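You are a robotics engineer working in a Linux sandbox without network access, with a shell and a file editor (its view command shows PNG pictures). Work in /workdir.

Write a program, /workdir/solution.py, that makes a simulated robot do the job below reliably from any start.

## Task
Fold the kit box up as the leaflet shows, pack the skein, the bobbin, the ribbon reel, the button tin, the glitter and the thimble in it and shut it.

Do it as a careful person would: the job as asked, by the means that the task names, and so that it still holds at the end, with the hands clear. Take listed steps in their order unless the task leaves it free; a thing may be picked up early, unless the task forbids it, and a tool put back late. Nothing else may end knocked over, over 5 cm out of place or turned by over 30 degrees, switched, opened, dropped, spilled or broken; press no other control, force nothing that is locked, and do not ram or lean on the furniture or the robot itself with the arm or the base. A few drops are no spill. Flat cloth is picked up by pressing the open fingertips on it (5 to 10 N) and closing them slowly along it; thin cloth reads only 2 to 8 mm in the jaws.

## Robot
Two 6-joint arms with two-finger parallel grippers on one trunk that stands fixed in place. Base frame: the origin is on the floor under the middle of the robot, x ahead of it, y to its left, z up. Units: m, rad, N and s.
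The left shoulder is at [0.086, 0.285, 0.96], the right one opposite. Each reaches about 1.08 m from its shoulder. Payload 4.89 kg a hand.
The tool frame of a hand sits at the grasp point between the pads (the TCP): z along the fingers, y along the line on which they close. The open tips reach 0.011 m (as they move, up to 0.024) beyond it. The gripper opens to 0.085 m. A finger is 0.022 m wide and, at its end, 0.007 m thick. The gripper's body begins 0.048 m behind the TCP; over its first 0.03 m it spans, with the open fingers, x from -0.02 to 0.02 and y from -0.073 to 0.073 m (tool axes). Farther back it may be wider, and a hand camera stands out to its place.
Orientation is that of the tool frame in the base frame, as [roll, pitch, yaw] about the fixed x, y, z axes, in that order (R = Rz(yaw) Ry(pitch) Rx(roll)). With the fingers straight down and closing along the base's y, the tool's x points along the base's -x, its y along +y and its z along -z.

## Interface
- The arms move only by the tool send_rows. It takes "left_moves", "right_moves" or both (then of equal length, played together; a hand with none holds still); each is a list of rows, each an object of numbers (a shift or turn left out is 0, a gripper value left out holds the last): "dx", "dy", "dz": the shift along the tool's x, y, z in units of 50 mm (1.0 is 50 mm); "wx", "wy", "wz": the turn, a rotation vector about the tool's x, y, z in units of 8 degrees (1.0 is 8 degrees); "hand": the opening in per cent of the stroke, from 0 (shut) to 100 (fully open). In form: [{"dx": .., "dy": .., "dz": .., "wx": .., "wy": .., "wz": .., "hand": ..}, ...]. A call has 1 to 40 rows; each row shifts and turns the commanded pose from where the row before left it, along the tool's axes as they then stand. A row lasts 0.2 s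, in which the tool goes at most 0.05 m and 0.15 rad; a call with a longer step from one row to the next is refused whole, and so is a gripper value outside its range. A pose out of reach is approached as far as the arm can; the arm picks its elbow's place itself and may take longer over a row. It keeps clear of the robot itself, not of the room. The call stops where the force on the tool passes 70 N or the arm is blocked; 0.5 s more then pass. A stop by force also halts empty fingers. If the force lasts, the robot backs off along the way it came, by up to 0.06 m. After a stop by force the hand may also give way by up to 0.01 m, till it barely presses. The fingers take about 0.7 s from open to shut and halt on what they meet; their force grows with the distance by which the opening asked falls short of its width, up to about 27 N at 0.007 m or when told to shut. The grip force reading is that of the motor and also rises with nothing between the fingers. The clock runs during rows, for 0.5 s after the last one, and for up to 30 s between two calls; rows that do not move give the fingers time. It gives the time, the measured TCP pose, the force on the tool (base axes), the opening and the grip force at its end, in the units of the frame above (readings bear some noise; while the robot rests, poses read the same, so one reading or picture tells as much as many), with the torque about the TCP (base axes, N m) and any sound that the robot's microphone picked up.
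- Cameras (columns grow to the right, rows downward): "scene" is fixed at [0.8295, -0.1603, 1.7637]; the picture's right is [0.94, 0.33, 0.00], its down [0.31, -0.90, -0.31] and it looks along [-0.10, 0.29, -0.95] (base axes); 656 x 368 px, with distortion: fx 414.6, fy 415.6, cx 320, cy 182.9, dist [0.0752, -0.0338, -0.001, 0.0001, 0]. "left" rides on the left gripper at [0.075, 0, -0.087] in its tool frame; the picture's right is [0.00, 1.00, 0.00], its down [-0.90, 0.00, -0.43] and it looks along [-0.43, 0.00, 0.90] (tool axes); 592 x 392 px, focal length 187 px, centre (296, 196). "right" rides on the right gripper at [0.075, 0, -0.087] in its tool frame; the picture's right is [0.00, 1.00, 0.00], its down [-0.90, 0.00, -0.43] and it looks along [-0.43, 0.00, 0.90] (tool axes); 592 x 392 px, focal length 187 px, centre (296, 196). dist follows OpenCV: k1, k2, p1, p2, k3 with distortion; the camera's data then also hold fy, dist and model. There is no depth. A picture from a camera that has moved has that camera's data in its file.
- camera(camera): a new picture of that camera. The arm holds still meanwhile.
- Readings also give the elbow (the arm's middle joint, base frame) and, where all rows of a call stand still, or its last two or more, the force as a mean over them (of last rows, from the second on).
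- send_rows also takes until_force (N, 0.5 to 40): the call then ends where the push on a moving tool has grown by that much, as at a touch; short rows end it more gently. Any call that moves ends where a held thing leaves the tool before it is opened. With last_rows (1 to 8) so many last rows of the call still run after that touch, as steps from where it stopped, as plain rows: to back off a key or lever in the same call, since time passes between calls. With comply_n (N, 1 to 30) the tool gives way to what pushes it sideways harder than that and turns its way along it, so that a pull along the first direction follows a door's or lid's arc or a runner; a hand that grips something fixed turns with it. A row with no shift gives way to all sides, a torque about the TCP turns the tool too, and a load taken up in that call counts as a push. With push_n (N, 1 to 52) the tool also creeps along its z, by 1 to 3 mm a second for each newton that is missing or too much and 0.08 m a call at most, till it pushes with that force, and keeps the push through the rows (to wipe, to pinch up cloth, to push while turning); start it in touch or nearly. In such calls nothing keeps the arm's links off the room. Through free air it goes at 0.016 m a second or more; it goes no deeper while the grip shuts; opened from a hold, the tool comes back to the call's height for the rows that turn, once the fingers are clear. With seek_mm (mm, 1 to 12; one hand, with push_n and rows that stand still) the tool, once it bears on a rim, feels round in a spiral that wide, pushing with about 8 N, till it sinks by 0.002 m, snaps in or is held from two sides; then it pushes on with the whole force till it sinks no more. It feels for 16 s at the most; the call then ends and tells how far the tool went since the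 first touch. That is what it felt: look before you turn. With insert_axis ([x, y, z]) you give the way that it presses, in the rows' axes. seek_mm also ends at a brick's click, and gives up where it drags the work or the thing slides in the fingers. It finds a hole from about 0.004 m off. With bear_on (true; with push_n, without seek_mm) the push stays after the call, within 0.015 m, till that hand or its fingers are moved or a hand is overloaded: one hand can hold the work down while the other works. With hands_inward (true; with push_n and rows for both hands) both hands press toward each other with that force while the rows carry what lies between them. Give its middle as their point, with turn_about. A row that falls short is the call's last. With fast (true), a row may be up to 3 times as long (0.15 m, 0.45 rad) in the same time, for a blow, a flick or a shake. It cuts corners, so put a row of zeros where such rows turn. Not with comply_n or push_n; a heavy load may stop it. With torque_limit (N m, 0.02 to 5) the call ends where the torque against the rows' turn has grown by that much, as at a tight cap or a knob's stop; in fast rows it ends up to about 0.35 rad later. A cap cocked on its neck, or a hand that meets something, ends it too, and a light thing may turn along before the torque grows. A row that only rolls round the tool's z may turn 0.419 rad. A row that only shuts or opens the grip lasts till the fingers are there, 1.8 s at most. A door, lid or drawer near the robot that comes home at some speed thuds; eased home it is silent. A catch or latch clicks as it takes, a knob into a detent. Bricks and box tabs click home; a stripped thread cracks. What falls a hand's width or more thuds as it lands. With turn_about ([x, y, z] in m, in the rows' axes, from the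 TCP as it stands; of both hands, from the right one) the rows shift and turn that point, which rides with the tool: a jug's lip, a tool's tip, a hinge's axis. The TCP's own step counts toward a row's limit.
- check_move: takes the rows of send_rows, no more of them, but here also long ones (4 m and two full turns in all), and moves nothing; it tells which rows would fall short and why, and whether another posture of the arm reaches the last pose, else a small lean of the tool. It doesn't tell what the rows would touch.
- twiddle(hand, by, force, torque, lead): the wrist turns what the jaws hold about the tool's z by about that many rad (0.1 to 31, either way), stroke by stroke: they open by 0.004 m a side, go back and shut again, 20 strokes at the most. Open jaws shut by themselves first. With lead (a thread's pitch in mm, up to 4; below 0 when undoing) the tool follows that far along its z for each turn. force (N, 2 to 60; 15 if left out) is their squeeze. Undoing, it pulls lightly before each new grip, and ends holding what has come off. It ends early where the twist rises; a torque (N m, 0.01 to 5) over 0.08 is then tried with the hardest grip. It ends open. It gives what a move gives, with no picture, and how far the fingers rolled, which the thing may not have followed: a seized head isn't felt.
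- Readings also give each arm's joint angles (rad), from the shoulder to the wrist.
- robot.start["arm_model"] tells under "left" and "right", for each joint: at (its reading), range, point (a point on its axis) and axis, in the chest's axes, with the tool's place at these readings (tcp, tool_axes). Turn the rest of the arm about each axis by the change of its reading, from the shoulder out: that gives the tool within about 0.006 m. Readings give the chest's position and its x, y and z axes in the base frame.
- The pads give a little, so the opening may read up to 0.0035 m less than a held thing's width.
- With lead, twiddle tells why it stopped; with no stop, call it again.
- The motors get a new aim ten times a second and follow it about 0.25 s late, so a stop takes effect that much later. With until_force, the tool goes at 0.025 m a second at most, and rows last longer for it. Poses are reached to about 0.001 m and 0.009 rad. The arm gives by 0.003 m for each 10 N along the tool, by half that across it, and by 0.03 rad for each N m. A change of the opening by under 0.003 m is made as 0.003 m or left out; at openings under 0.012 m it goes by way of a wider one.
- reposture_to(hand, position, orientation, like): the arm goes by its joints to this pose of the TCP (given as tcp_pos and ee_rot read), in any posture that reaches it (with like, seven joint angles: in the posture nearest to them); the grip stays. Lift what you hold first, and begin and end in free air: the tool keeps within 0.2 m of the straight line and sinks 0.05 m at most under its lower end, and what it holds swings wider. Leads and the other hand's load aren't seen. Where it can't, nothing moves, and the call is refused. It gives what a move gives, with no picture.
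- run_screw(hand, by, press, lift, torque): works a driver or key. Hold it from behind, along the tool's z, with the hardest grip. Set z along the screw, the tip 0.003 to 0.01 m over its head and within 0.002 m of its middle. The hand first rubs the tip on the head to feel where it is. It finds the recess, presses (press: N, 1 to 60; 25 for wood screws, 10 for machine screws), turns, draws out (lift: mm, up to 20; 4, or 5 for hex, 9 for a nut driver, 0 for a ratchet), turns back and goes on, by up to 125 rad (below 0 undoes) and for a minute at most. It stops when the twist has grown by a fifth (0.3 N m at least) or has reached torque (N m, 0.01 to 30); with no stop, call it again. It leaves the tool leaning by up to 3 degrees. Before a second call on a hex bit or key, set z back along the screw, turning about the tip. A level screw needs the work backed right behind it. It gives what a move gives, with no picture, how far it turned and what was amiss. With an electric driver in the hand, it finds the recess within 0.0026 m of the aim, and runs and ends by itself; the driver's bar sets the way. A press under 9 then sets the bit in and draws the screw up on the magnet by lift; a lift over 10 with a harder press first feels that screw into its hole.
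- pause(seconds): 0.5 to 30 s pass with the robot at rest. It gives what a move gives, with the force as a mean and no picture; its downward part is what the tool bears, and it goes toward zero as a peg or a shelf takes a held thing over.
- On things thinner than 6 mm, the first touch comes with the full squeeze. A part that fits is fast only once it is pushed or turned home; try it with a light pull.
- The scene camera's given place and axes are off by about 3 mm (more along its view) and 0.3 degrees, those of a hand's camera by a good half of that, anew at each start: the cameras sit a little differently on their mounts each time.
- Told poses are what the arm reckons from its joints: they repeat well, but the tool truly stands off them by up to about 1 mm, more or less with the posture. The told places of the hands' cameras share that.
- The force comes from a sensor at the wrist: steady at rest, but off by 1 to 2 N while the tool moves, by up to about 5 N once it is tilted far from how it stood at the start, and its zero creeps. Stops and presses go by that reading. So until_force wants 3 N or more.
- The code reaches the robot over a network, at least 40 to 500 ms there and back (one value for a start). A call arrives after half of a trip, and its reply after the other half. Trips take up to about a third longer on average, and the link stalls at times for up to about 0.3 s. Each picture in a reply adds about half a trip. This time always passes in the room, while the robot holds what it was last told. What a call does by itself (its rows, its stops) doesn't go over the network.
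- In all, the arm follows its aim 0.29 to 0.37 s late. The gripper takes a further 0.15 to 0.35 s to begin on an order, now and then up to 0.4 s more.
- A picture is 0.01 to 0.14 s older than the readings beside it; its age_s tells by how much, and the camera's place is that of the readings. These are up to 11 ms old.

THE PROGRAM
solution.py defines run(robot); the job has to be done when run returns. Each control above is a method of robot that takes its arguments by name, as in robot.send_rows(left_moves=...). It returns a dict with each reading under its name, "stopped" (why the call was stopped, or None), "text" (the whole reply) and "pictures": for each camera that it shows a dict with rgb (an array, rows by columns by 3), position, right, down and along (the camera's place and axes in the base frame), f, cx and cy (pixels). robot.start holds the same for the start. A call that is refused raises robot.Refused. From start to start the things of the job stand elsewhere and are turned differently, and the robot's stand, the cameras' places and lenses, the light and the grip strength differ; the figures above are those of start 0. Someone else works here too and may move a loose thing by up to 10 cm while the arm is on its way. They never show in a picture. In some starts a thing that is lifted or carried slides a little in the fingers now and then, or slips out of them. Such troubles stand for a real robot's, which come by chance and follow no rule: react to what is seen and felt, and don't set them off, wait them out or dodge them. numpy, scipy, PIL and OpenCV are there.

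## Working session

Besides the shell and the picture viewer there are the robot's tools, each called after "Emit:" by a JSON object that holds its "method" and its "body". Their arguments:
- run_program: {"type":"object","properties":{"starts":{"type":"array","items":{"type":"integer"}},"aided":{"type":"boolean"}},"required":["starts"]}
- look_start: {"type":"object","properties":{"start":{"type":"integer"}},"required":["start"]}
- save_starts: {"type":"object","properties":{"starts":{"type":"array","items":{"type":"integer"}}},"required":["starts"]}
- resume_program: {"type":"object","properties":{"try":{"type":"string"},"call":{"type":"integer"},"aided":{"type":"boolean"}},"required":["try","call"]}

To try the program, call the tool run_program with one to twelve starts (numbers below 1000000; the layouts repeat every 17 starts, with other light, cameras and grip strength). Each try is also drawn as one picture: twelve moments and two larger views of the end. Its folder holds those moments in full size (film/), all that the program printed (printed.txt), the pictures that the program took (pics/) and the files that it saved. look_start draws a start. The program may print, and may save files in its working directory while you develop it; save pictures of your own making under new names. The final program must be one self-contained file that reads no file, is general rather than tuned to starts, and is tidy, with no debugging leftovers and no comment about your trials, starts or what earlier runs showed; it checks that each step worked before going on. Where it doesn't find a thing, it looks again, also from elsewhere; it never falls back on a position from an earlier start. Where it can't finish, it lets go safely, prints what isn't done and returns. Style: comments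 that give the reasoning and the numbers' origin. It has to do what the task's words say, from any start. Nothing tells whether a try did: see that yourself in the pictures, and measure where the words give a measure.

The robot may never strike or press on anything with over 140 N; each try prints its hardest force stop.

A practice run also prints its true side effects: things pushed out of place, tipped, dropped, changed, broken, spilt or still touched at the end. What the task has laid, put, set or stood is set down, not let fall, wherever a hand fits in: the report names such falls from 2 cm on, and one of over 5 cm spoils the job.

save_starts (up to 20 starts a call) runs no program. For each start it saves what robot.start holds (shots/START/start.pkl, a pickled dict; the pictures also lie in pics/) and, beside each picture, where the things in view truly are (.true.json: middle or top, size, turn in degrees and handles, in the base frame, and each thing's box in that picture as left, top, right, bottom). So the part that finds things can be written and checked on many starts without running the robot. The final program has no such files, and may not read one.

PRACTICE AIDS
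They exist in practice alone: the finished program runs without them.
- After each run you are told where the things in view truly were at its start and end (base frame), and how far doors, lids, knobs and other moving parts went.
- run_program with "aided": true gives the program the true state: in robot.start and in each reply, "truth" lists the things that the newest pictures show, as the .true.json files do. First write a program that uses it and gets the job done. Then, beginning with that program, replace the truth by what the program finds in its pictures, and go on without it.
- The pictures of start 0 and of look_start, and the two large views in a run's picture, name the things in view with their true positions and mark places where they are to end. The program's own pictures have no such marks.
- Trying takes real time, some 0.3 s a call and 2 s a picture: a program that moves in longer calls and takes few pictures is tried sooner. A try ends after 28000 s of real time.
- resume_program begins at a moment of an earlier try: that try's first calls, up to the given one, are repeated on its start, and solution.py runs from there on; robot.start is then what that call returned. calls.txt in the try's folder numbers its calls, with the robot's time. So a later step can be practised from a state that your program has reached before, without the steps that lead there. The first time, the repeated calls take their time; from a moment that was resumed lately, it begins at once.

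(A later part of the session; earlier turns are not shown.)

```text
The bobbin gave trouble: the arms have no way to do it
The bobbin gave trouble: the arms have no way to do it
The bobbin gave trouble: the arms have no way to do it
The bobbin gave trouble: the arms have no way to do it
The bobbin gave trouble: the arms have no way to do it
The bobbin gave trouble: the arms have no way to do it
The bobbin gave trouble: the arms have no way to do it
Stopped: the bobbin could not be packed.
Not done: pack the bobbin, pack the ribbon reel, pack the button tin, pack the glitter, pack the thimble, count the contents, shut the lid.

start 109: the program ran to its end; ended at 821 s after 424 calls; force stops 0; side effects: none; picture: runs/098_start109/film.png
truly, at the start (base frame, m): kit box middle [0.685, -0.116, 0.741], turned 59.0 degrees; skein middle [0.975, -0.299, 0.756], turned -117.0 degrees; kit box inside top [0.683, -0.116, 0.743], turned 59.0 degrees; bobbin middle [0.86, -0.394, 0.753], turned 58.0 degrees; ribbon reel middle [0.866, -0.483, 0.749], turned -41.0 degrees; button tin middle [0.908, -0.24, 0.75], turned 10.0 degrees; glitter middle [0.737, -0.417, 0.752], turned -128.0 degrees; thimble middle [0.852, -0.547, 0.751], turned 102.0 degrees; kit box back wall middle [0.588, -0.059, 0.741], turned to -0.0 degrees (shut 90.0, open 0.0); kit box lid middle [0.496, -0.005, 0.741], turned to 0.0 degrees (shut 90.0, open 0.0); kit box right back ear middle [0.648, 0.041, 0.741], turned to 0.0 degrees (shut 90.0, open 0.0); kit box right lid wing middle [0.547, 0.089, 0.741], turned to 0.0 degrees (shut 90.0, open 0.0); kit box left lid wing middle [0.439, -0.095, 0.741], turned to 0.0 degrees (shut 90.0, open 0.0); kit box left back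 ear middle [0.529, -0.16, 0.741], turned to 0.0 degrees (shut 90.0, open 0.0); kit box lid flap middle [0.408, 0.047, 0.741], turned to 0.0 degrees (shut 90.0, open 0.0); kit box right side middle [0.744, -0.015, 0.741], turned to 0.0 degrees (shut 90.0, open 0.0)
truly, at the end (base frame, m): kit box inside top [0.645, -0.002, 0.743], turned 59.0 degrees; kit box wall top middle [0.718, -0.045, 0.792], turned to 92.6 degrees (shut 90.0, open 0.0); kit box lid middle [0.641, 0.001, 0.793], turned to 91.8 degrees (shut 90.0, open 0.0); kit box lid flap middle [0.711, -0.041, 0.773], turned to 87.8 degrees (shut 90.0, open 0.0); kit box inner wall middle [0.715, -0.043, 0.767], turned to 86.6 degrees (shut 90.0, open 0.0); kit box front wall middle [0.721, -0.047, 0.767], turned to 89.5 degrees (shut 90.0, open 0.0); kit box right lid wing middle [0.689, 0.074, 0.774], turned to 89.9 degrees (shut 90.0, open 0.0); kit box right side middle [0.694, 0.076, 0.767], turned to 89.6 degrees (shut 90.0, open 0.0); kit box left lid wing middle [0.6, -0.074, 0.774], turned to 93.0 degrees (shut 90.0, open 0.0); kit box left side middle [0.6, -0.081, 0.767], turned to 90.0 degrees (shut 90.0, open 0.0); kit box back wall middle [0.572, 0.043, 0.767], turned to 87.6 degrees (shut 90.0, open 0.0); leaflet middle [0.92, 0.066, 0.873], turned -43.0 degrees
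truly, parts that move: kit box back wall turns from 90 (shut) to 0 (open) degrees: -0 at the start, -0.1 to 90.5 on the way, 87.6 at the end; kit box lid turns from 90 (shut) to 0 (open) degrees: 0 at the start, -0.3 to 91.8 on the way, 91.8 at the end; kit box right back ear turns from 90 (shut) to 0 (open) degrees: 0 at the start, -74.6 to 160.8 on the way, 90.9 at the end; kit box right lid wing turns from 90 (shut) to 0 (open) degrees: 0 at the start, 0 to 157.6 on the way, 89.9 at the end; kit box left lid wing turns from 90 (shut) to 0 (open) degrees: 0 at the start, 0 to 160.2 on the way, 93 at the end; kit box left back ear turns from 90 (shut) to 0 (open) degrees: 0 at the start, -72.2 to 160.7 on the way, 91.1 at the end; kit box lid flap turns from 90 (shut) to 0 (open) degrees: 0 at the start, 0 to 123.8 on the way, 87.8 at the end; kit box right side turns from 90 (shut) to 0 (open) degrees: 0 at the start, 0 to 159.8 on the way, 89.6 at the end
The box is folded, packed and shut.

start 110: the program ran to its end; ended at 934 s after 457 calls; force stops 0; side effects: none; picture: runs/098_start110/film.png
truly, at the start (base frame, m): kit box middle [0.616, 0.268, 0.741], turned 91.0 degrees; skein middle [1.084, 0.242, 0.756], turned 80.0 degrees; kit box inside top [0.614, 0.268, 0.743], turned 91.0 degrees; bobbin middle [0.939, 0.374, 0.753], turned 124.0 degrees; ribbon reel middle [0.933, 0.205, 0.749], turned -120.0 degrees; button tin middle [1.009, 0.428, 0.75], turned -68.0 degrees; glitter middle [0.91, 0.278, 0.752], turned -23.0 degrees; thimble middle [0.889, 0.368, 0.751], turned 43.0 degrees; kit box left back ear middle [0.507, 0.149, 0.741], turned to 0.0 degrees (shut 90.0, open 0.0); kit box left side middle [0.618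, 0.151, 0.741], turned to 0.0 degrees (shut 90.0, open 0.0); kit box right back ear middle [0.502, 0.382, 0.741], turned to 0.0 degrees (shut 90.0, open 0.0); kit box left lid wing middle [0.396, 0.156, 0.741], turned to 0.0 degrees (shut 90.0, open 0.0); kit box left front ear middle [0.731, 0.153, 0.741], turned to -0.0 degrees (shut 90.0, open 0.0); kit box right lid wing middle [0.391, 0.37, 0.741], turned to 0.0 degrees (shut 90.0, open 0.0); kit box right side middle [0.613, 0.385, 0.741], turned to 0.0 degrees (shut 90.0, open 0.0); kit box back wall middle [0.504, 0.266, 0.741], turned to -0.0 degrees (shut 90.0, open 0.0)
truly, at the end (base frame, m): kit box inside top [0.554, 0.252, 0.743], turned 121.0 degrees; kit box wall top middle [0.627, 0.295, 0.792], turned to 91.5 degrees (shut 90.0, open 0.0); kit box lid middle [0.55, 0.249, 0.793], turned to 92.0 degrees (shut 90.0, open 0.0); kit box inner wall middle [0.624, 0.293, 0.767], turned to 87.7 degrees (shut 90.0, open 0.0); kit box front wall middle [0.63, 0.297, 0.767], turned to 89.4 degrees (shut 90.0, open 0.0); kit box right lid wing middle [0.508, 0.326, 0.773], turned to 90.6 degrees (shut 90.0, open 0.0); kit box right side middle [0.509, 0.332, 0.767], turned to 89.7 degrees (shut 90.0, open 0.0); kit box left lid wing middle [0.597, 0.176, 0.773], turned to 89.5 degrees (shut 90.0, open 0.0); kit box left side middle [0.602, 0.174, 0.767], turned to 89.9 degrees (shut 90.0, open 0.0); kit box back wall middle [0.48, 0.208, 0.767], turned to 87.7 degrees (shut 90.0, open 0.0); leaflet middle [0.755, 0.626, 0.873], turned 9.0 degrees
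truly, parts that move: kit box left back ear turns from 90 (shut) to 0 (open) degrees: 0 at the start, -72.5 to 161.7 on the way, 91.1 at the end; kit box left side turns from 90 (shut) to 0 (open) degrees: 0 at the start, 0 to 159.1 on the way, 89.9 at the end; kit box right back ear turns from 90 (shut) to 0 (open) degrees: 0 at the start, -76.6 to 161.1 on the way, 91.1 at the end; kit box left lid wing turns from 90 (shut) to 0 (open) degrees: 0 at the start, 0 to 154 on the way, 89.5 at the end; kit box left front ear turns from 90 (shut) to 0 (open) degrees: -0 at the start, -72.6 to 162.7 on the way, 89.6 at the end; kit box right lid wing turns from 90 (shut) to 0 (open) degrees: 0 at the start, 0 to 158.5 on the way, 90.6 at the end; kit box right side turns from 90 (shut) to 0 (open) degrees: 0 at the start, 0 to 160.4 on the way, 89.7 at the end; kit box back wall turns from 90 (shut) to 0 (open) degrees: -0 at the start, -0.4 to 90.5 on the way, 87.7 at the end
The glitter gave trouble: the left jaws hold nothing
The box is folded, packed and shut.

start 111: the program ran to its end; ended at 916 s after 415 calls; force stops 0; side effects: none; picture: runs/098_start111/film.png
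truly, at the start (base frame, m): kit box middle [0.608, 0.242, 0.741], turned 91.0 degrees; skein middle [0.902, 0.384, 0.756], turned -80.0 degrees; kit box inside top [0.606, 0.242, 0.743], turned 91.0 degrees; bobbin middle [0.948, 0.273, 0.753], turned -152.0 degrees; ribbon reel middle [0.874, 0.151, 0.749], turned 65.0 degrees; button tin middle [0.948, 0.181, 0.75], turned 18.0 degrees; glitter middle [1.005, 0.353, 0.752], turned 11.0 degrees; thimble middle [1.046, 0.108, 0.751], turned -93.0 degrees; kit box right back ear middle [0.495, 0.358, 0.741], turned to 0.0 degrees (shut 90.0, open 0.0); kit box right lid wing middle [0.384, 0.346, 0.741], turned to 0.0 degrees (shut 90.0, open 0.0); kit box right side middle [0.606, 0.36, 0.741], turned to 0.0 degrees (shut 90.0, open 0.0); kit box back wall middle [0.496, 0.241, 0.741], turned to -0.0 degrees (shut 90.0, open 0.0); kit box lid middle [0.389, 0.24, 0.741], turned to 0.0 degrees (shut 90.0, open 0.0); kit box left back ear middle [0.497, 0.124, 0.741], turned to 0.0 degrees (shut 90.0, open 0.0); kit box left side middle [0.609, 0.125, 0.741], turned to 0.0 degrees (shut 90.0, open 0.0); kit box lid flap middle [0.286, 0.238, 0.741], turned to 0.0 degrees (shut 90.0, open 0.0)
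truly, at the end (base frame, m): kit box inside top [0.556, 0.206, 0.743], turned 131.0 degrees; kit box wall top middle [0.62, 0.262, 0.792], turned to 92.2 degrees (shut 90.0, open 0.0); kit box lid middle [0.552, 0.202, 0.792], turned to 92.8 degrees (shut 90.0, open 0.0); kit box inner wall middle [0.617, 0.259, 0.767], turned to 87.0 degrees (shut 90.0, open 0.0); kit box front wall middle [0.623, 0.264, 0.767], turned to 89.5 degrees (shut 90.0, open 0.0); kit box right lid wing middle [0.498, 0.27, 0.772], turned to 91.4 degrees (shut 90.0, open 0.0); kit box right side middle [0.497, 0.276, 0.767], turned to 89.5 degrees (shut 90.0, open 0.0); kit box left lid wing middle [0.611, 0.139, 0.772], turned to 90.0 degrees (shut 90.0, open 0.0); kit box left side middle [0.617, 0.138, 0.767], turned to 90.4 degrees (shut 90.0, open 0.0); kit box back wall middle [0.491, 0.149, 0.767], turned to 87.6 degrees (shut 90.0, open 0.0); leaflet middle [0.737, 0.572, 0.873], turned 8.0 degrees
truly, parts that move: kit box right back ear turns from 90 (shut) to 0 (open) degrees: 0 at the start, -73.6 to 160.2 on the way, 90.1 at the end; kit box right lid wing turns from 90 (shut) to 0 (open) degrees: 0 at the start, 0 to 157 on the way, 91.4 at the end; kit box right side turns from 90 (shut) to 0 (open) degrees: 0 at the start, 0 to 159.4 on the way, 89.5 at the end; kit box back wall turns from 90 (shut) to 0 (open) degrees: -0 at the start, -0.1 to 90.5 on the way, 87.6 at the end; kit box lid turns from 90 (shut) to 0 (open) degrees: 0 at the start, -0.3 to 92.8 on the way, 92.8 at the end; kit box left back ear turns from 90 (shut) to 0 (open) degrees: 0 at the start, -73.7 to 159.1 on the way, 90.3 at the end; kit box left side turns from 90 (shut) to 0 (open) degrees: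 0 at the start, 0 to 159.5 on the way, 90.4 at the end; kit box lid flap turns from 90 (shut) to 0 (open) degrees: 0 at the start, 0 to 123.7 on the way, 86.9 at the end
The box is folded, packed and shut.

start 112: the program ran to its end; ended at 771 s after 416 calls; force stops 0; side effects: none; picture: runs/098_start112/film.png
truly, at the start (base frame, m): kit box middle [0.677, -0.132, 0.741], turned 79.0 degrees; skein middle [0.633, -0.366, 0.756], turned -123.0 degrees; kit box inside top [0.676, -0.132, 0.743], turned 79.0 degrees; bobbin middle [0.836, -0.344, 0.753], turned 66.0 degrees; ribbon reel middle [0.896, -0.305, 0.749], turned -27.0 degrees; button tin middle [0.89, -0.545, 0.75], turned -62.0 degrees; glitter middle [0.95, -0.265, 0.752], turned 12.0 degrees; thimble middle [1.037, -0.369, 0.751], turned 68.0 degrees; kit box right back ear middle [0.591, 0.005, 0.741], turned to 0.0 degrees (shut 90.0, open 0.0); kit box right lid wing middle [0.48, 0.016, 0.741], turned to 0.0 degrees (shut 90.0, open 0.0); kit box back wall middle [0.567, -0.11, 0.741], turned to -0.0 degrees (shut 90.0, open 0.0); kit box lid middle [0.462, -0.089, 0.741], turned to 0.0 degrees (shut 90.0, open 0.0); kit box left back ear middle [0.545, -0.225, 0.741], turned to 0.0 degrees (shut 90.0, open 0.0); kit box right side middle [0.7, -0.017, 0.741], turned to 0.0 degrees (shut 90.0, open 0.0); kit box left lid wing middle [0.438, -0.193, 0.741], turned to 0.0 degrees (shut 90.0, open 0.0); kit box left side middle [0.654, -0.247, 0.741], turned to 0.0 degrees (shut 90.0, open 0.0)
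truly, at the end (base frame, m): kit box inside top [0.645, -0.002, 0.743], turned 59.0 degrees; kit box wall top middle [0.718, -0.046, 0.792], turned to 92.7 degrees (shut 90.0, open 0.0); kit box lid middle [0.641, 0.0, 0.792], turned to 92.4 degrees (shut 90.0, open 0.0); kit box lid flap middle [0.711, -0.042, 0.771], turned to 87.3 degrees (shut 90.0, open 0.0); kit box inner wall middle [0.715, -0.044, 0.767], turned to 86.5 degrees (shut 90.0, open 0.0); kit box front wall middle [0.721, -0.048, 0.767], turned to 89.5 degrees (shut 90.0, open 0.0); kit box right lid wing middle [0.688, 0.073, 0.773], turned to 92.0 degrees (shut 90.0, open 0.0); kit box right side middle [0.694, 0.075, 0.767], turned to 89.9 degrees (shut 90.0, open 0.0); kit box left lid wing middle [0.599, -0.076, 0.773], turned to 90.0 degrees (shut 90.0, open 0.0); kit box left side middle [0.6, -0.082, 0.767], turned to 89.6 degrees (shut 90.0, open 0.0); kit box back wall middle [0.572, 0.042, 0.767], turned to 87.6 degrees (shut 90.0, open 0.0); leaflet middle [1.032, -0.046, 0.873], turned -39.0 degrees
truly, parts that move: kit box right back ear turns from 90 (shut) to 0 (open) degrees: 0 at the start, -74.2 to 161.1 on the way, 90.8 at the end; kit box right lid wing turns from 90 (shut) to 0 (open) degrees: 0 at the start, 0 to 158.6 on the way, 92 at the end; kit box back wall turns from 90 (shut) to 0 (open) degrees: -0 at the start, -0.1 to 90.5 on the way, 87.6 at the end; kit box lid turns from 90 (shut) to 0 (open) degrees: 0 at the start, -0.5 to 92.4 on the way, 92.4 at the end; kit box left back ear turns from 90 (shut) to 0 (open) degrees: 0 at the start, -74.7 to 160.8 on the way, 90.6 at the end; kit box right side turns from 90 (shut) to 0 (open) degrees: 0 at the start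, 0 to 159.6 on the way, 89.9 at the end; kit box left lid wing turns from 90 (shut) to 0 (open) degrees: 0 at the start, 0 to 157.7 on the way, 90 at the end; kit box left side turns from 90 (shut) to 0 (open) degrees: 0 at the start, 0 to 159.8 on the way, 89.6 at the end
The button tin gave trouble: stopped in row 13 (right hand): the held thing left the tool
The box is folded, packed and shut.

start 113: the program ran to its end; ended at 974 s after 444 calls; force stops 0; side effects: none; picture: runs/098_start113/film.png
truly, at the start (base frame, m): kit box middle [0.549, 0.365, 0.741], turned 101.0 degrees; skein middle [0.895, 0.345, 0.756], turned 115.0 degrees; kit box inside top [0.548, 0.364, 0.743], turned 101.0 degrees; bobbin middle [0.79, 0.295, 0.753], turned -52.0 degrees; ribbon reel middle [0.892, 0.237, 0.749], turned -12.0 degrees; button tin middle [0.799, 0.21, 0.75], turned -106.0 degrees; glitter middle [0.895, 0.527, 0.752], turned 159.0 degrees; thimble middle [0.915, 0.421, 0.751], turned -44.0 degrees; leaflet middle [0.618, 0.68, 0.873], turned 0.0 degrees; kit box right side middle [0.526, 0.48, 0.741], turned to 0.0 degrees (shut 90.0, open 0.0); kit box right front ear middle [0.637, 0.502, 0.741], turned to -0.0 degrees (shut 90.0, open 0.0); kit box right back ear middle [0.417, 0.457, 0.741], turned to 0.0 degrees (shut 90.0, open 0.0); kit box front wall middle [0.66, 0.387, 0.741], turned to -0.0 degrees (shut 90.0, open 0.0); kit box wall top middle [0.688, 0.393, 0.741], turned to -0.0 degrees (shut 90.0, open 0.0); kit box inner wall middle [0.716, 0.398, 0.741], turned to -0.0 degrees (shut 90.0, open 0.0); kit box back wall middle [0.439, 0.343, 0.741], turned to -0.0 degrees (shut 90.0, open 0.0)
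truly, at the end (base frame, m): kit box inside top [0.495, 0.356, 0.743], turned 141.0 degrees; kit box wall top middle [0.548, 0.423, 0.792], turned to 92.0 degrees (shut 90.0, open 0.0); kit box lid middle [0.492, 0.352, 0.791], turned to 93.4 degrees (shut 90.0, open 0.0); kit box inner wall middle [0.546, 0.42, 0.767], turned to 87.1 degrees (shut 90.0, open 0.0); kit box front wall middle [0.55, 0.425, 0.767], turned to 89.4 degrees (shut 90.0, open 0.0); kit box right lid wing middle [0.426, 0.409, 0.771], turned to 90.5 degrees (shut 90.0, open 0.0); kit box right side middle [0.424, 0.415, 0.767], turned to 89.5 degrees (shut 90.0, open 0.0); kit box left lid wing middle [0.561, 0.3, 0.771], turned to 90.2 degrees (shut 90.0, open 0.0); kit box left side middle [0.567, 0.3, 0.767], turned to 89.9 degrees (shut 90.0, open 0.0); kit box back wall middle [0.441, 0.289, 0.767], turned to 87.8 degrees (shut 90.0, open 0.0); leaflet middle [0.618, 0.68, 0.873], turned 0.0 degrees
truly, parts that move: kit box right side turns from 90 (shut) to 0 (open) degrees: 0 at the start, 0 to 160 on the way, 89.5 at the end; kit box right front ear turns from 90 (shut) to 0 (open) degrees: -0 at the start, -75.5 to 160.2 on the way, 89.6 at the end; kit box right back ear turns from 90 (shut) to 0 (open) degrees: 0 at the start, -75.5 to 161 on the way, 91.3 at the end; kit box front wall turns from 90 (shut) to 0 (open) degrees: -0 at the start, -0.1 to 90.6 on the way, 89.4 at the end; kit box wall top turns from 90 (shut) to 0 (open) degrees: -0 at the start, -0 to 96.6 on the way, 92 at the end; kit box inner wall turns from 90 (shut) to 0 (open) degrees: -0 at the start, -0 to 102.7 on the way, 87.1 at the end; kit box back wall turns from 90 (shut) to 0 (open) degrees: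 -0 at the start, -0.4 to 90.5 on the way, 87.8 at the end; kit box left side turns from 90 (shut) to 0 (open) degrees: 0 at the start, 0 to 159.3 on the way, 89.9 at the end
The box is folded, packed and shut.

start 114: the program ran to its end; ended at 863 s after 432 calls; force stops 0; side effects: none; picture: runs/098_start114/film.png
truly, at the start (base frame, m): kit box middle [0.639, 0.273, 0.741], turned 97.0 degrees; skein middle [0.944, 0.317, 0.756], turned 153.0 degrees; kit box inside top [0.637, 0.273, 0.743], turned 97.0 degrees; bobbin middle [1.065, 0.251, 0.753], turned -111.0 degrees; ribbon reel middle [1.036, 0.171, 0.749], turned 72.0 degrees; button tin middle [0.778, 0.1, 0.75], turned -179.0 degrees; glitter middle [0.946, 0.144, 0.752], turned -22.0 degrees; thimble middle [0.848, 0.173, 0.751], turned -30.0 degrees; kit box right back ear middle [0.514, 0.376, 0.741], turned to 0.0 degrees (shut 90.0, open 0.0); kit box back wall middle [0.527, 0.26, 0.741], turned to -0.0 degrees (shut 90.0, open 0.0); kit box right side middle [0.625, 0.389, 0.741], turned to 0.0 degrees (shut 90.0, open 0.0); kit box right lid wing middle [0.405, 0.353, 0.741], turned to 0.0 degrees (shut 90.0, open 0.0); kit box lid middle [0.421, 0.247, 0.741], turned to 0.0 degrees (shut 90.0, open 0.0); kit box left back ear middle [0.542, 0.143, 0.741], turned to 0.0 degrees (shut 90.0, open 0.0); kit box left lid wing middle [0.43, 0.141, 0.741], turned to 0.0 degrees (shut 90.0, open 0.0); kit box left side middle [0.653, 0.156, 0.741], turned to 0.0 degrees (shut 90.0, open 0.0)
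truly, at the end (base frame, m): kit box inside top [0.554, 0.202, 0.743], turned 131.0 degrees; kit box wall top middle [0.619, 0.258, 0.792], turned to 93.7 degrees (shut 90.0, open 0.0); kit box lid middle [0.551, 0.198, 0.793], turned to 92.2 degrees (shut 90.0, open 0.0); kit box lid flap middle [0.613, 0.252, 0.772], turned to 87.5 degrees (shut 90.0, open 0.0); kit box inner wall middle [0.616, 0.255, 0.767], turned to 85.5 degrees (shut 90.0, open 0.0); kit box front wall middle [0.621, 0.26, 0.767], turned to 89.5 degrees (shut 90.0, open 0.0); kit box right lid wing middle [0.496, 0.266, 0.773], turned to 90.8 degrees (shut 90.0, open 0.0); kit box right side middle [0.496, 0.272, 0.767], turned to 89.6 degrees (shut 90.0, open 0.0); kit box left lid wing middle [0.61, 0.135, 0.773], turned to 90.0 degrees (shut 90.0, open 0.0); kit box left side middle [0.616, 0.134, 0.767], turned to 89.9 degrees (shut 90.0, open 0.0); kit box back wall middle [0.49, 0.145, 0.767], turned to 87.7 degrees (shut 90.0, open 0.0); leaflet middle [0.747, 0.59, 0.873], turned 11.0 degrees
truly, parts that move: kit box right back ear turns from 90 (shut) to 0 (open) degrees: 0 at the start, -72.8 to 161.6 on the way, 91.4 at the end; kit box back wall turns from 90 (shut) to 0 (open) degrees: -0 at the start, -0.2 to 90.5 on the way, 87.7 at the end; kit box right side turns from 90 (shut) to 0 (open) degrees: 0 at the start, 0 to 159.2 on the way, 89.6 at the end; kit box right lid wing turns from 90 (shut) to 0 (open) degrees: 0 at the start, 0 to 156.4 on the way, 90.8 at the end; kit box lid turns from 90 (shut) to 0 (open) degrees: 0 at the start, -0.4 to 92.2 on the way, 92.2 at the end; kit box left back ear turns from 90 (shut) to 0 (open) degrees: 0 at the start, -73.9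 to 160.5 on the way, 91.5 at the end; kit box left lid wing turns from 90 (shut) to 0 (open) degrees: 0 at the start, 0 to 157.3 on the way, 90 at the end; kit box left side turns from 90 (shut) to 0 (open) degrees: 0 at the start, 0 to 159.5 on the way, 89.9 at the end
The skein gave trouble: the left jaws hold nothing
The box is folded, packed and shut.

start 115: the program ran to its end; ended at 904 s after 415 calls; force stops 0; side effects: none; picture: runs/098_start115/film.png
truly, at the start (base frame, m): kit box middle [0.631, -0.158, 0.741], turned 12.0 degrees; skein middle [1.062, -0.368, 0.756], turned 163.0 degrees; kit box inside top [0.631, -0.157, 0.743], turned 12.0 degrees; bobbin middle [0.964, -0.472, 0.753], turned 48.0 degrees; ribbon reel middle [0.89, -0.294, 0.749], turned -4.0 degrees; button tin middle [0.827, -0.422, 0.75], turned -144.0 degrees; glitter middle [0.931, -0.394, 0.752], turned 66.0 degrees; thimble middle [0.855, -0.537, 0.751], turned 63.0 degrees; kit box lid middle [0.586, 0.056, 0.741], turned to 0.0 degrees (shut 90.0, open 0.0); kit box right lid wing middle [0.689, 0.082, 0.741], turned to 0.0 degrees (shut 90.0, open 0.0); kit box back wall middle [0.608, -0.049, 0.741], turned to -0.0 degrees (shut 90.0, open 0.0); kit box lid flap middle [0.564, 0.156, 0.741], turned to 0.0 degrees (shut 90.0, open 0.0); kit box right back ear middle [0.722, -0.025, 0.741], turned to 0.0 degrees (shut 90.0, open 0.0); kit box left front ear middle [0.54, -0.293, 0.741], turned to -0.0 degrees (shut 90.0, open 0.0); kit box left lid wing middle [0.48, 0.037, 0.741], turned to 0.0 degrees (shut 90.0, open 0.0); kit box inner wall middle [0.667, -0.324, 0.741], turned to -0.0 degrees (shut 90.0, open 0.0)
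truly, at the end (base frame, m): kit box inside top [0.645, -0.001, 0.743], turned 59.0 degrees; kit box wall top middle [0.719, -0.045, 0.792], turned to 92.5 degrees (shut 90.0, open 0.0); kit box lid middle [0.641, 0.001, 0.79], turned to 93.9 degrees (shut 90.0, open 0.0); kit box inner wall middle [0.715, -0.043, 0.767], turned to 86.7 degrees (shut 90.0, open 0.0); kit box front wall middle [0.721, -0.047, 0.767], turned to 89.5 degrees (shut 90.0, open 0.0); kit box right lid wing middle [0.688, 0.075, 0.77], turned to 89.9 degrees (shut 90.0, open 0.0); kit box right side middle [0.694, 0.076, 0.767], turned to 89.6 degrees (shut 90.0, open 0.0); kit box left lid wing middle [0.599, -0.074, 0.77], turned to 93.1 degrees (shut 90.0, open 0.0); kit box left side middle [0.6, -0.081, 0.767], turned to 89.9 degrees (shut 90.0, open 0.0); kit box back wall middle [0.572, 0.043, 0.767], turned to 87.8 degrees (shut 90.0, open 0.0); leaflet middle [0.988, -0.034, 0.873], turned -49.0 degrees
truly, parts that move: kit box lid turns from 90 (shut) to 0 (open) degrees: 0 at the start, -0.5 to 93.9 on the way, 93.9 at the end; kit box right lid wing turns from 90 (shut) to 0 (open) degrees: 0 at the start, 0 to 157.2 on the way, 89.9 at the end; kit box back wall turns from 90 (shut) to 0 (open) degrees: -0 at the start, -0.2 to 90.5 on the way, 87.8 at the end; kit box lid flap turns from 90 (shut) to 0 (open) degrees: 0 at the start, 0 to 122.3 on the way, 85.8 at the end; kit box right back ear turns from 90 (shut) to 0 (open) degrees: 0 at the start, -73.8 to 161.7 on the way, 90.8 at the end; kit box left front ear turns from 90 (shut) to 0 (open) degrees: -0 at the start, -72.4 to 161.2 on the way, 89.6 at the end; kit box left lid wing turns from 90 (shut) to 0 (open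) degrees: 0 at the start, 0 to 159.6 on the way, 93.1 at the end; kit box inner wall turns from 90 (shut) to 0 (open) degrees: -0 at the start, -0 to 109 on the way, 86.7 at the end
The box is folded, packed and shut.

start 116: the program ran to its end; ended at 825 s after 436 calls; force stops 0; side effects: none; picture: runs/098_start116/film.png
truly, at the start (base frame, m): kit box middle [0.65, 0.323, 0.741], turned 85.0 degrees; skein middle [0.996, 0.185, 0.756], turned 154.0 degrees; kit box inside top [0.649, 0.323, 0.743], turned 85.0 degrees; bobbin middle [0.906, 0.214, 0.753], turned 67.0 degrees; ribbon reel middle [0.813, 0.187, 0.749], turned -46.0 degrees; button tin middle [0.955, 0.419, 0.75], turned 135.0 degrees; glitter middle [0.963, 0.277, 0.752], turned -27.0 degrees; thimble middle [0.877, 0.165, 0.751], turned 134.0 degrees; kit box back wall middle [0.538, 0.332, 0.741], turned to -0.0 degrees (shut 90.0, open 0.0); kit box right back ear middle [0.548, 0.449, 0.741], turned to 0.0 degrees (shut 90.0, open 0.0); kit box lid middle [0.432, 0.34, 0.741], turned to 0.0 degrees (shut 90.0, open 0.0); kit box right lid wing middle [0.437, 0.447, 0.741], turned to 0.0 degrees (shut 90.0, open 0.0); kit box right side middle [0.659, 0.44, 0.741], turned to 0.0 degrees (shut 90.0, open 0.0); kit box left back ear middle [0.53, 0.215, 0.741], turned to 0.0 degrees (shut 90.0, open 0.0); kit box left lid wing middle [0.42, 0.234, 0.741], turned to 0.0 degrees (shut 90.0, open 0.0); leaflet middle [0.613, 0.632, 0.873], turned -11.0 degrees
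truly, at the end (base frame, m): kit box inside top [0.523, 0.301, 0.743], turned 141.0 degrees; kit box wall top middle [0.577, 0.368, 0.792], turned to 91.6 degrees (shut 90.0, open 0.0); kit box lid middle [0.52, 0.297, 0.793], turned to 92.3 degrees (shut 90.0, open 0.0); kit box inner wall middle [0.574, 0.365, 0.767], turned to 87.6 degrees (shut 90.0, open 0.0); kit box front wall middle [0.579, 0.37, 0.767], turned to 89.4 degrees (shut 90.0, open 0.0); kit box right lid wing middle [0.454, 0.354, 0.773], turned to 90.0 degrees (shut 90.0, open 0.0); kit box right side middle [0.453, 0.36, 0.767], turned to 89.5 degrees (shut 90.0, open 0.0); kit box left lid wing middle [0.59, 0.245, 0.773], turned to 90.1 degrees (shut 90.0, open 0.0); kit box left side middle [0.596, 0.245, 0.767], turned to 89.9 degrees (shut 90.0, open 0.0); kit box back wall middle [0.47, 0.234, 0.767], turned to 87.6 degrees (shut 90.0, open 0.0); leaflet middle [0.613, 0.632, 0.873], turned -11.0 degrees
truly, parts that move: kit box back wall turns from 90 (shut) to 0 (open) degrees: -0 at the start, -0.1 to 90.5 on the way, 87.6 at the end; kit box right back ear turns from 90 (shut) to 0 (open) degrees: 0 at the start, -74.9 to 160 on the way, 90.1 at the end; kit box lid turns from 90 (shut) to 0 (open) degrees: 0 at the start, -0.5 to 92.3 on the way, 92.3 at the end; kit box right lid wing turns from 90 (shut) to 0 (open) degrees: 0 at the start, 0 to 158.4 on the way, 90 at the end; kit box right side turns from 90 (shut) to 0 (open) degrees: 0 at the start, 0 to 159.9 on the way, 89.5 at the end; kit box left back ear turns from 90 (shut) to 0 (open) degrees: 0 at the start, -72.5 to 161.1 on the way, 90.2 at the end; kit box left lid wing turns from 90 (shut) to 0 (open) degrees: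 0 at the start, 0 to 155.5 on the way, 90.1 at the end; kit box front wall turns from 90 (shut) to 0 (open) degrees: -0 at the start, -0.1 to 90.6 on the way, 89.4 at the end
The box is folded, packed and shut.

start 117: the program ran to its end; ended at 1064 s after 529 calls; force stops 1, the hardest at 70 N; side effects: none; picture: runs/098_start117/film.png
truly, at the start (base frame, m): kit box middle [0.655, 0.314, 0.741], turned 97.0 degrees; skein middle [0.968, 0.383, 0.756], turned -89.0 degrees; kit box inside top [0.653, 0.313, 0.743], turned 97.0 degrees; bobbin middle [0.866, 0.207, 0.753], turned 50.0 degrees; ribbon reel middle [0.9, 0.395, 0.749], turned -80.0 degrees; button tin middle [1.01, 0.157, 0.75], turned -26.0 degrees; glitter middle [0.871, 0.084, 0.752], turned 115.0 degrees; thimble middle [0.995, 0.098, 0.751], turned -123.0 degrees; kit box right back ear middle [0.531, 0.417, 0.741], turned to 0.0 degrees (shut 90.0, open 0.0); kit box right lid wing middle [0.422, 0.394, 0.741], turned to 0.0 degrees (shut 90.0, open 0.0); kit box right side middle [0.642, 0.43, 0.741], turned to 0.0 degrees (shut 90.0, open 0.0); kit box back wall middle [0.544, 0.301, 0.741], turned to -0.0 degrees (shut 90.0, open 0.0); kit box lid middle [0.437, 0.289, 0.741], turned to 0.0 degrees (shut 90.0, open 0.0); kit box left back ear middle [0.557, 0.185, 0.741], turned to 0.0 degrees (shut 90.0, open 0.0); leaflet middle [0.789, 0.584, 0.873], turned 5.0 degrees; kit box left lid wing middle [0.446, 0.182, 0.741], turned to 0.0 degrees (shut 90.0, open 0.0)
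truly, at the end (base frame, m): kit box inside top [0.601, 0.175, 0.743], turned 86.0 degrees; kit box wall top middle [0.686, 0.169, 0.792], turned to 92.2 degrees (shut 90.0, open 0.0); kit box lid middle [0.596, 0.175, 0.79], turned to 94.2 degrees (shut 90.0, open 0.0); kit box inner wall middle [0.682, 0.169, 0.767], turned to 87.0 degrees (shut 90.0, open 0.0); kit box front wall middle [0.69, 0.169, 0.767], turned to 89.4 degrees (shut 90.0, open 0.0); kit box right lid wing middle [0.604, 0.261, 0.77], turned to 91.8 degrees (shut 90.0, open 0.0); kit box right side middle [0.609, 0.266, 0.767], turned to 89.9 degrees (shut 90.0, open 0.0); kit box left lid wing middle [0.593, 0.088, 0.77], turned to 90.0 degrees (shut 90.0, open 0.0); kit box left side middle [0.597, 0.084, 0.767], turned to 89.9 degrees (shut 90.0, open 0.0); kit box back wall middle [0.515, 0.181, 0.767], turned to 87.6 degrees (shut 90.0, open 0.0); leaflet middle [0.789, 0.584, 0.873], turned 5.0 degrees
truly, parts that move: kit box right back ear turns from 90 (shut) to 0 (open) degrees: 0 at the start, -73.6 to 161.6 on the way, 91 at the end; kit box right lid wing turns from 90 (shut) to 0 (open) degrees: 0 at the start, 0 to 158.6 on the way, 91.8 at the end; kit box right side turns from 90 (shut) to 0 (open) degrees: 0 at the start, 0 to 159.4 on the way, 89.9 at the end; kit box back wall turns from 90 (shut) to 0 (open) degrees: -0 at the start, -0.2 to 90.5 on the way, 87.6 at the end; kit box lid turns from 90 (shut) to 0 (open) degrees: 0 at the start, -1.2 to 94.3 on the way, 94.2 at the end; kit box left back ear turns from 90 (shut) to 0 (open) degrees: 0 at the start, -74 to 160.8 on the way, 90.8 at the end; kit box left lid wing turns from 90 (shut) to 0 (open) degrees: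 0 at the start, 0 to 156.3 on the way, 90 at the end; kit box right front ear turns from 90 (shut) to 0 (open) degrees: -0 at the start, -73.6 to 161.4 on the way, 89.6 at the end
The left wing gave trouble: stopped in row 7 (left hand): the force on the tool passed its limit at 70 N (the readings are from after the stop)
The left wing is 83 degrees short
The lid stands 9 degrees open
The lid stands 9 degrees open
The lid stands 9 degrees open
The lid stands 9 degrees open
Stopped: the lid could not be shut.
Not done: shut the lid.
```

View /workdir/runs/098_start107/film.png

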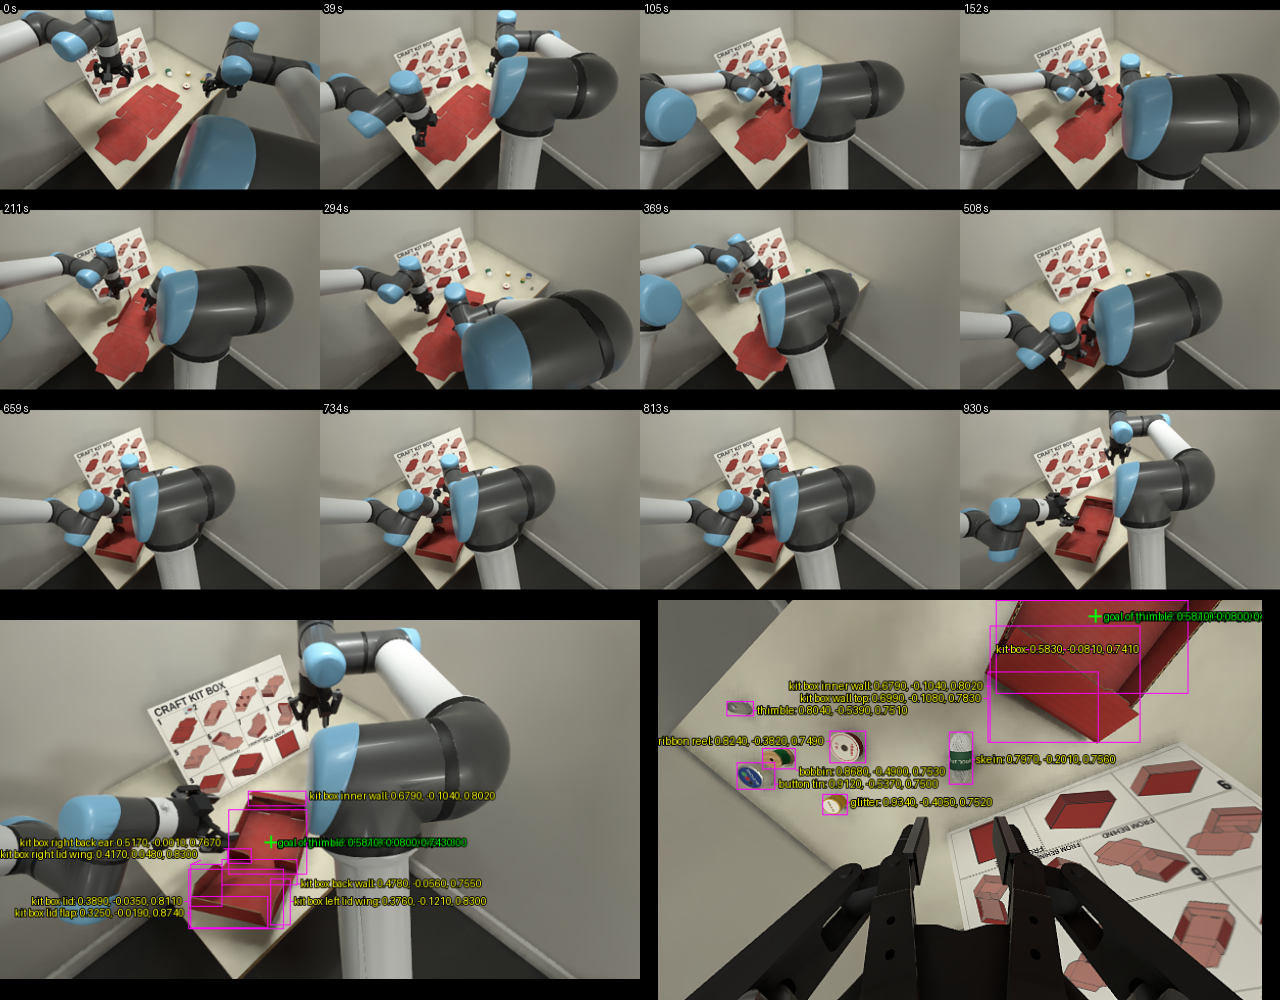

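```bash
cd /workdir; cat src/j_fold.py; ls runs/098_start107; head -3 runs/098_start107/calls.txt; ls runs/098_start107/pics | head -5
```

```text
# ---------------------------------------------------------------------------------------------
# Folding
# ---------------------------------------------------------------------------------------------

U, V = vec(1, 0, 0), vec(0, 1, 0)
HANDED = {-1: RIGHT, 1: LEFT}


def support(axes, direction):
    """How far the shut tips' end stands out from its middle along a direction."""
    return PAD_X * abs(axes[:, 0] @ direction) + PAD_Y * abs(axes[:, 1] @ direction)


def pins(job, spots):
    """Stands that pin the card at one of these (cost, u, v).  The shut fingers lean along their
    width, the way in which they are stiff, to make room for the other hand."""
    stands = []
    for (cost, u, v), toward, lean in itertools.product(spots, range(0, 360, 30), (12, 22, 30)):
        for camera in (toward, toward + 180):
            axes = tool(camera, toward, lean)
            pose = job.box.pose(vec(u, v, CARD + support(axes, UP)), axes)
            stands.append(Stand(cost + abs(lean - 22) / 30, pose, 30))
    return lambda side: stands


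def pusher(job, out, camera, lean):
    """The poses that put the lower edge of the fingers' flat face at a point, where that face
    looks against `out` and leans sideways only."""
    axes = tool(azimuth(out) + camera, azimuth(out) + 90, lean)
    spot = TIP - PAD_X * cos(camera) * U
    return lambda point: job.box.pose(point + PAD_Y * abs(axes[2, 1]) * UP, axes, spot)


def pry(job, side, at, crease, out, radius, angle):
    """Lift a flat panel by its free edge: the pads skim the table up to it, press against it
    and take it up with them by friction.  It springs back to about half of `angle`."""
    hands, outward = job.hands, job.box.frame[:3, :3] @ out

    def beside(far, z):
        return at((crease + (radius + far) * out) * (1, 1, 0) + z * UP)

    hands.travel({side: (beside(7, 80), 0)})
    hands.go(side, beside(7, 6), touch='card')
    for aim in (-1.5, -3.5):    # slowly and no deeper than need be, as the table is hard
        hands.go(side, beside(7, aim), step=1.2, touch='card')
        push, low = hands.force(side)[2], hands.measured(side)[2, 3]
        if push > 4:
            break
    if push > 2.5:
        # The pads would stick on the table, so they go 0.4 over it; from 2 up they slip off the
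        # card.  The push tells roughly how far to ease off, and the reading then what is left.
        skim = aim + push / hands.STIFFNESS + 0.4
        hands.go(side, beside(7, skim), beside(3.5, skim), step=3, touch='card')
        skim -= max(hands.measured(side)[2, 3] - low - 0.4, 0)
    else:
        # The blank overhangs the table here, so they can go 2 under the card ...
        sag = hands.pose[side][2, 3] - low
        skim = sag - 2
        hands.go(side, beside(7, skim), beside(0.5, skim), step=3, touch='card')
        if hands.force(side) @ outward > 7:
            # ... unless the table's edge lies just outside the card's, and is in their way.
            hands.go(side, beside(7, skim), beside(7, sag + 1), step=3, touch='card')
            skim = sag + 1
    bite = beside(-7.5, skim)       # aimed 7.5 into the edge, for 17 N
    hands.go(side, beside(1, skim), bite, step=4, touch='card')
    # Harder after a slip, but not so hard that the blank slides out from under the pin.
    hands.press(side, -outward, min(17 + 4 * job.failures, 25), 5 + 2 * job.failures)
    more = hands.pose[side][:3, 3] - bite[:3, 3]
    hands.go(side, *[shifted(at(swung(crease, out, radius - 7.5, a, -2.5)), more)
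                     for a in span(0, angle, 5.5)[1:]], touch='card')
    hands.go(side, at(swung(crease, out, radius + 8, angle + 1, -2)),
             at(swung(crease, out, radius + 10, angle / 2 - 5)), step=20, touch='card')


# Card springs back to 0.58 of the angle that it was held at for some seconds.  For each kind of
# panel: its depth, the angle to hold it at, and the seconds.  Sides and wings then stand square;
# the flap stays at 70, as it must be pushed in from outside when the lid comes down.
BENDS = {'side': (SIDE, 168, 5), 'wing': (FLAP, 160, 4), 'flap': (FLAP, 130, 4)}


def further(job):
    """How much further to bend a panel that has sprung back too far; more would lay it flat."""
    return min(5 * job.failures, 10)


def bend(job, side, name, along, camera, lean):
    """Bend a side, a wing or the flap up, pushing `along` from the middle of its crease."""
    hands, now = job.hands, job.box.angle[name]
    _, crease, out, _ = PANELS[name]
    crease = crease + along * np.cross(UP, out)
    radius, angle, seconds = BENDS[name.split()[-1]]
    at, grasp = pusher(job, out, camera, lean), radius - 8.5
    how = dict(step=20, touch='card', shapes=[job.box.bent({name: 0})])

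    def pushing(a):
        # Up to square the flat face pushes the edge, and from there on the tips push the back.
        point = swung(crease, out, radius, a, -1.5) - np.interp(a, (50, 90), (14, 8.5)) * UP
        point = point if a < 90 else swung(crease, out, grasp, a, -1.5)
        return at(vec(*point[:2], max(point[2], 4)))

    first = max(20, now - 25)
    behind = swung(crease, out, radius + 10, first) * (1, 1, 0)
    if now < 20:
        pry(job, side, at, crease, out, radius, 55)
    else:
        hands.travel({side: (at(behind + 85 * UP), 0)})
        angle += further(job)
    hands.go(side, at(behind + 4.5 * UP), *map(pushing, span(first, angle, 7)), **how)
    hands.wait(seconds)
    clear = swung(crease, out, grasp, 95, -20)
    hands.go(side, *map(pushing, span(angle, 105, 15)), at(clear), at(clear + 55 * UP), **how)


def bend_ear(job, side, name, camera):
    """Sweep an ear round into the box, from outside, where bending the side has left it."""
    _, crease, out, _ = PANELS[name]
    inward = -np.sign(crease[1]) * V
    crease = vec(crease[0], np.sign(crease[1]) * HALF_V, 9)

    def at(angle, gap=0, rise=0):
        # Leaning a little keeps the wider part of the fingers off the ear's top.
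        back = out * sin(angle) - inward * cos(angle)
        axes = tool(camera, azimuth(back), np.interp(angle, (0, 100), (4, 11)))
        point = swung(crease, out, 40, angle, -CARD / 2 - gap - support(axes, back), inward)
        return job.box.pose(point + rise * UP, axes)

    hands, how = job.hands, dict(touch='card', shapes=[job.box.bent({name: 180})])
    first, last = min(job.box.angle[name] - 8, 30), 162 + further(job)
    hands.travel({side: (at(first, 8, 75), 0)})
    hands.go(side, at(first, 8), *map(at, span(first, last, 15)), **how)
    hands.wait(3)
    hands.go(side, *map(at, span(last, 72, 20)), at(72, 0, 75), step=25, **how)


def raise_front(job, side, hand):
    """Raise the front wall, iron its top over, and roll the inner wall half way down."""
    hands, at, v = job.hands, pusher(job, U, 180, 0), -hand * 8 * V
    floor, top = vec(HALF_U, 0, CARD / 2) + v, vec(HALF_U, 0, 53) + v
    how = dict(touch='card', shapes=())
    if job.box.corners()['inner wall'][:, 2].max() < job.room.top + 11:
        pry(job, side, at, vec(140, 0, CARD / 2) + v, U, 52, 62)
    else:
        hands.travel({side: (at(vec(202, 0, 90) + v), 0)})
    track = [vec(202, 0, 4) + v]
    for angle in span(8, 104, 6):
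        point = swung(floor, U, 99 if angle > 20 else 102, angle, -1.5)
        track.append(point - min(14, point[2] - 4) * UP)
    # The top is only 6.5 wide, so that push may have bent the crease beyond it alone.  The wall is
    # let back and pushed up again at 8 from that crease, where the top has twice its leverage.
    track += [vec(u, 0, z) + v for u, z in ((105, 92), (152, 80), (150, 54))]
    hands.go(side, *map(at, track), step=20, **how)
    hands.go(side, *[at(swung(floor, U, 65, angle)) for angle in span(56, 92, 9)], step=10, **how)
    hands.go(side, *[job.box.pose(swung(top, UP, 14.5, angle, 0, -U), tool(180, 180, angle / 5),
                                  TIP + PAD_X * U) for angle in span(30, 110, 10)], **how)
    # The crease needs force and time to yield at that short lever.
    hands.press(side, -UP, 24, 7)
    hands.wait(3)
    hands.expect_height(side, 50, 60)       # 55 on a top that lies flat, 62 on one that stands
    # The wall stays upright as long as its creases are kept bent hard, and once the inner wall
    # hangs at 45 it hooks behind the ears.
    hands.go(side, *[hanging(job, hand, angle) for angle in span(15, 45, 5)], step=10, **how)


def rolling(job, u, v, z):
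    """The pose of the hand that rolls the inner wall down, with its tips' front edge at a point.
    It leans back just enough to keep off the other hand's camera."""
    return job.box.pose(vec(u, v, z), tool(180, 180, 33), TIP - PAD_X * U)


def hanging(job, hand, angle):
    """That hand's pose while the inner wall hangs at an angle; it slides down the wall as it goes,
    and over to the middle."""
    crease = vec(80.5, hand * (angle - 55) / 5, 54)
    radius = np.interp(angle, (15, 45, 65), (-2, 28, 42))
    return rolling(job, *swung(crease, -U, radius, angle, 0.5, -UP))


HOLD = (88, 34)     # u and z to aim the holding hand at: 20 into the wall's top, for 28 N
ON_TOP = (45, 58)   # the height that its tips then stay at: 50, or 34 if they miss the top


def holding(job, hand, u, z, v=11, camera=50):
    """The pose of the hand that holds the front wall's top, from the right (`hand` -1) or the
    left (1).  Its tips' lower edge slopes down outward, so it presses down and in at once; with
    `camera` 0 that edge is level."""
    axes = tool(180 + hand * camera, hand * 90, 30)
    return job.box.pose(vec(u, hand * v, z), axes, TIP + hand * 7 * V)


def roll(job, side, hand):
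    """Bring the other hand onto the front wall's top, and roll the inner wall down."""
    other, how = OTHER[side], dict(touch='card', shapes=(), close=True)
    job.hands.travel({side: (hanging(job, hand, 45), 0),
                      other: (holding(job, hand, 92, 95, 90), 0)}, touch='card', shapes=())
    job.hands.go(other, holding(job, hand, 95, 70), **how)
    job.hands.go(other, holding(job, hand, 92, 53), holding(job, hand, *HOLD), step=6, **how)
    roll_down(job, side, hand)


def catch_front(job, side, hand):
    """Push a front wall that has sprung back upright again, and slip onto its top."""
    def behind(angle, gap=0, rise=0):
        u, _, z = swung(vec(HALF_U, 0, CARD / 2), U, WALL, angle)
        return holding(job, hand, u + 7 + gap, z - 14 + rise)

    now, how = job.box.angle['front wall'], dict(touch='card', shapes=())
    job.hands.travel({side: (behind(now, 16, 85), 0)})
    job.hands.go(side, behind(now, 16), *map(behind, span(now, 92, 8)), step=15, **how)
    job.hands.go(side, holding(job, hand, 92, 53), holding(job, hand, 88, 53),
                 holding(job, hand, *HOLD), step=5, **how)


def roll_again(job, side, hand):
    """Bring the other hand onto the inner wall, and roll that down."""
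    other = OTHER[side]
    job.hands.expect_height(side, *ON_TOP)
    job.hands.travel({side: (holding(job, hand, *HOLD), 0),
                      other: (rolling(job, 15, -hand * 25, 115), 0)}, touch='card', shapes=())
    job.hands.go(other, rolling(job, 50, -hand * 8, 72), rolling(job, 58, -hand * 4, 45), step=10,
                 touch='card', shapes=(), close=True)
    roll_down(job, other, hand)


def roll_down(job, side, hand):
    """Roll the inner wall down till its two tabs click into their slots.  They scrape over the
    floor on the way, which takes 20 N, and the other hand holds against that."""
    hands, other, how = job.hands, OTHER[side], dict(touch='card', shapes=(), close=True)
    hold, clicks = functools.partial(holding, job, hand), job.hands.clicks

    def squeeze(*ways):
        hands.move({side: [rolling(job, u, hand * 4, z) for u, z, _ in ways],
                    other: [hold(u, HOLD[1]) for _, _, u in ways]}, step=3, **how)

    hands.expect_height(other, *ON_TOP)
    hands.go(side, *[hanging(job, hand, angle) for angle in (45, 55, 65)], step=10, **how)
    squeeze((70, 15, 86), (75, 17, 84), (79, 19, 83), (83, 21, 82), (86, 22, 81))
    for _ in range(2 if hands.live else 1):
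        # Push on, and upward so that friction eases the tabs; then draw and press the wall down.
        for more in range(3, 19, 3):
            if hands.clicks >= clicks + 2 or norm(hands.force(side)) > 36:
                break
            squeeze((86 + more, 22 + more / 4, 81 - 0.6 * more))
        squeeze((87, 13, 83))
        hands.go(other, hold(83, HOLD[1], camera=0), **how)
        if hands.clicks >= clicks + 2:
            break
    # The inner hand leaves first, as a wall that has not locked would spring up against it.
    hands.move({side: [rolling(job, u, hand * 4, z) for u, z in ((60, 18), (25, 26), (10, 85))],
                other: [hold(86, HOLD[1], camera=0)] * 3}, step=15, **how)
    hands.go(other, hold(86, 75, camera=0), hold(92, 110, 90, 0), **how)


def raise_back(job, side, hand, camera, slant):
    """Raise the back wall, and the lid with it, by a wing.  The hand turns with the wing, from
    leaning back by `slant`.  The wall sinks to about 30 again, but its crease is made."""
    hands, crease = job.hands, vec(-HALF_U, hand * 87, CARD / 2)

    def at(angle, off=0):
        axes = tool(camera, 0, angle - slant)
        return job.box.pose(swung(crease, -U, 138, angle, 16) - off * axes[:, 2], axes)

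    without_wing = [job.box.bent({f'{HANDED[hand]} wing': 0})]
    hands.travel({side: (at(0, 90), 34)})
    hands.go(side, at(0), touch='card', shapes=without_wing)
    hands.grip(side, 0, shapes=without_wing)
    hands.expect_hold(side, 1, 8)
    hands.go(side, *map(at, span(0, 88, 6)), step=25, touch='card', shapes=())
    hands.wait(3)
    hands.go(side, *map(at, span(80, 45, 8)), step=25, touch='card', shapes=())
    hands.grip(side, 42, shapes=())
    hands.go(side, at(45, 85), touch='card', shapes=())


def drag(job, side, goal, hand, along, camera, lean):
    """Take the box by a side that stands, and slide it over the table to the frame `goal`."""
    hands, name = job.hands, f'{HANDED[hand]} side'
    axes = turn(U, hand * (job.box.angle[name] - 90)) @ tool(camera, 0, lean)
    grip = frame(swung(vec(along, hand * HALF_V, CARD / 2), hand * V, 24, job.box.angle[name])
                 - axes @ TIP, axes)
    start, how = job.box.frame, dict(touch='card', shapes=[job.box.bent({name: 0})])
    hands.travel({side: (shifted(start @ grip, 75 * UP), 34)})
    hands.go(side, start @ grip, **how)
    hands.grip(side, 0, shapes=how['shapes'])
    hands.expect_hold(side, 1, 8)
    far, angle = apart(start, goal)
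    hands.go(side, *between(start, goal, math.ceil(max(far / 15, angle / 3, 1))) @ grip,
             touch='card', shapes=())
    job.place_box(job.box.moved(goal))
    hands.grip(side, 34, shapes=())
    hands.nudge(side, 75 * UP, touch='card', shapes=[job.box.bent({name: 0})])


calls.txt
film
film.png
pics
printed.txt
solution.py
1 1.2 s send_rows
2 6.4 s send_rows
3 6.5 s camera
000_left.json
000_left.png
000_right.json
000_right.png
000_scene.json
```

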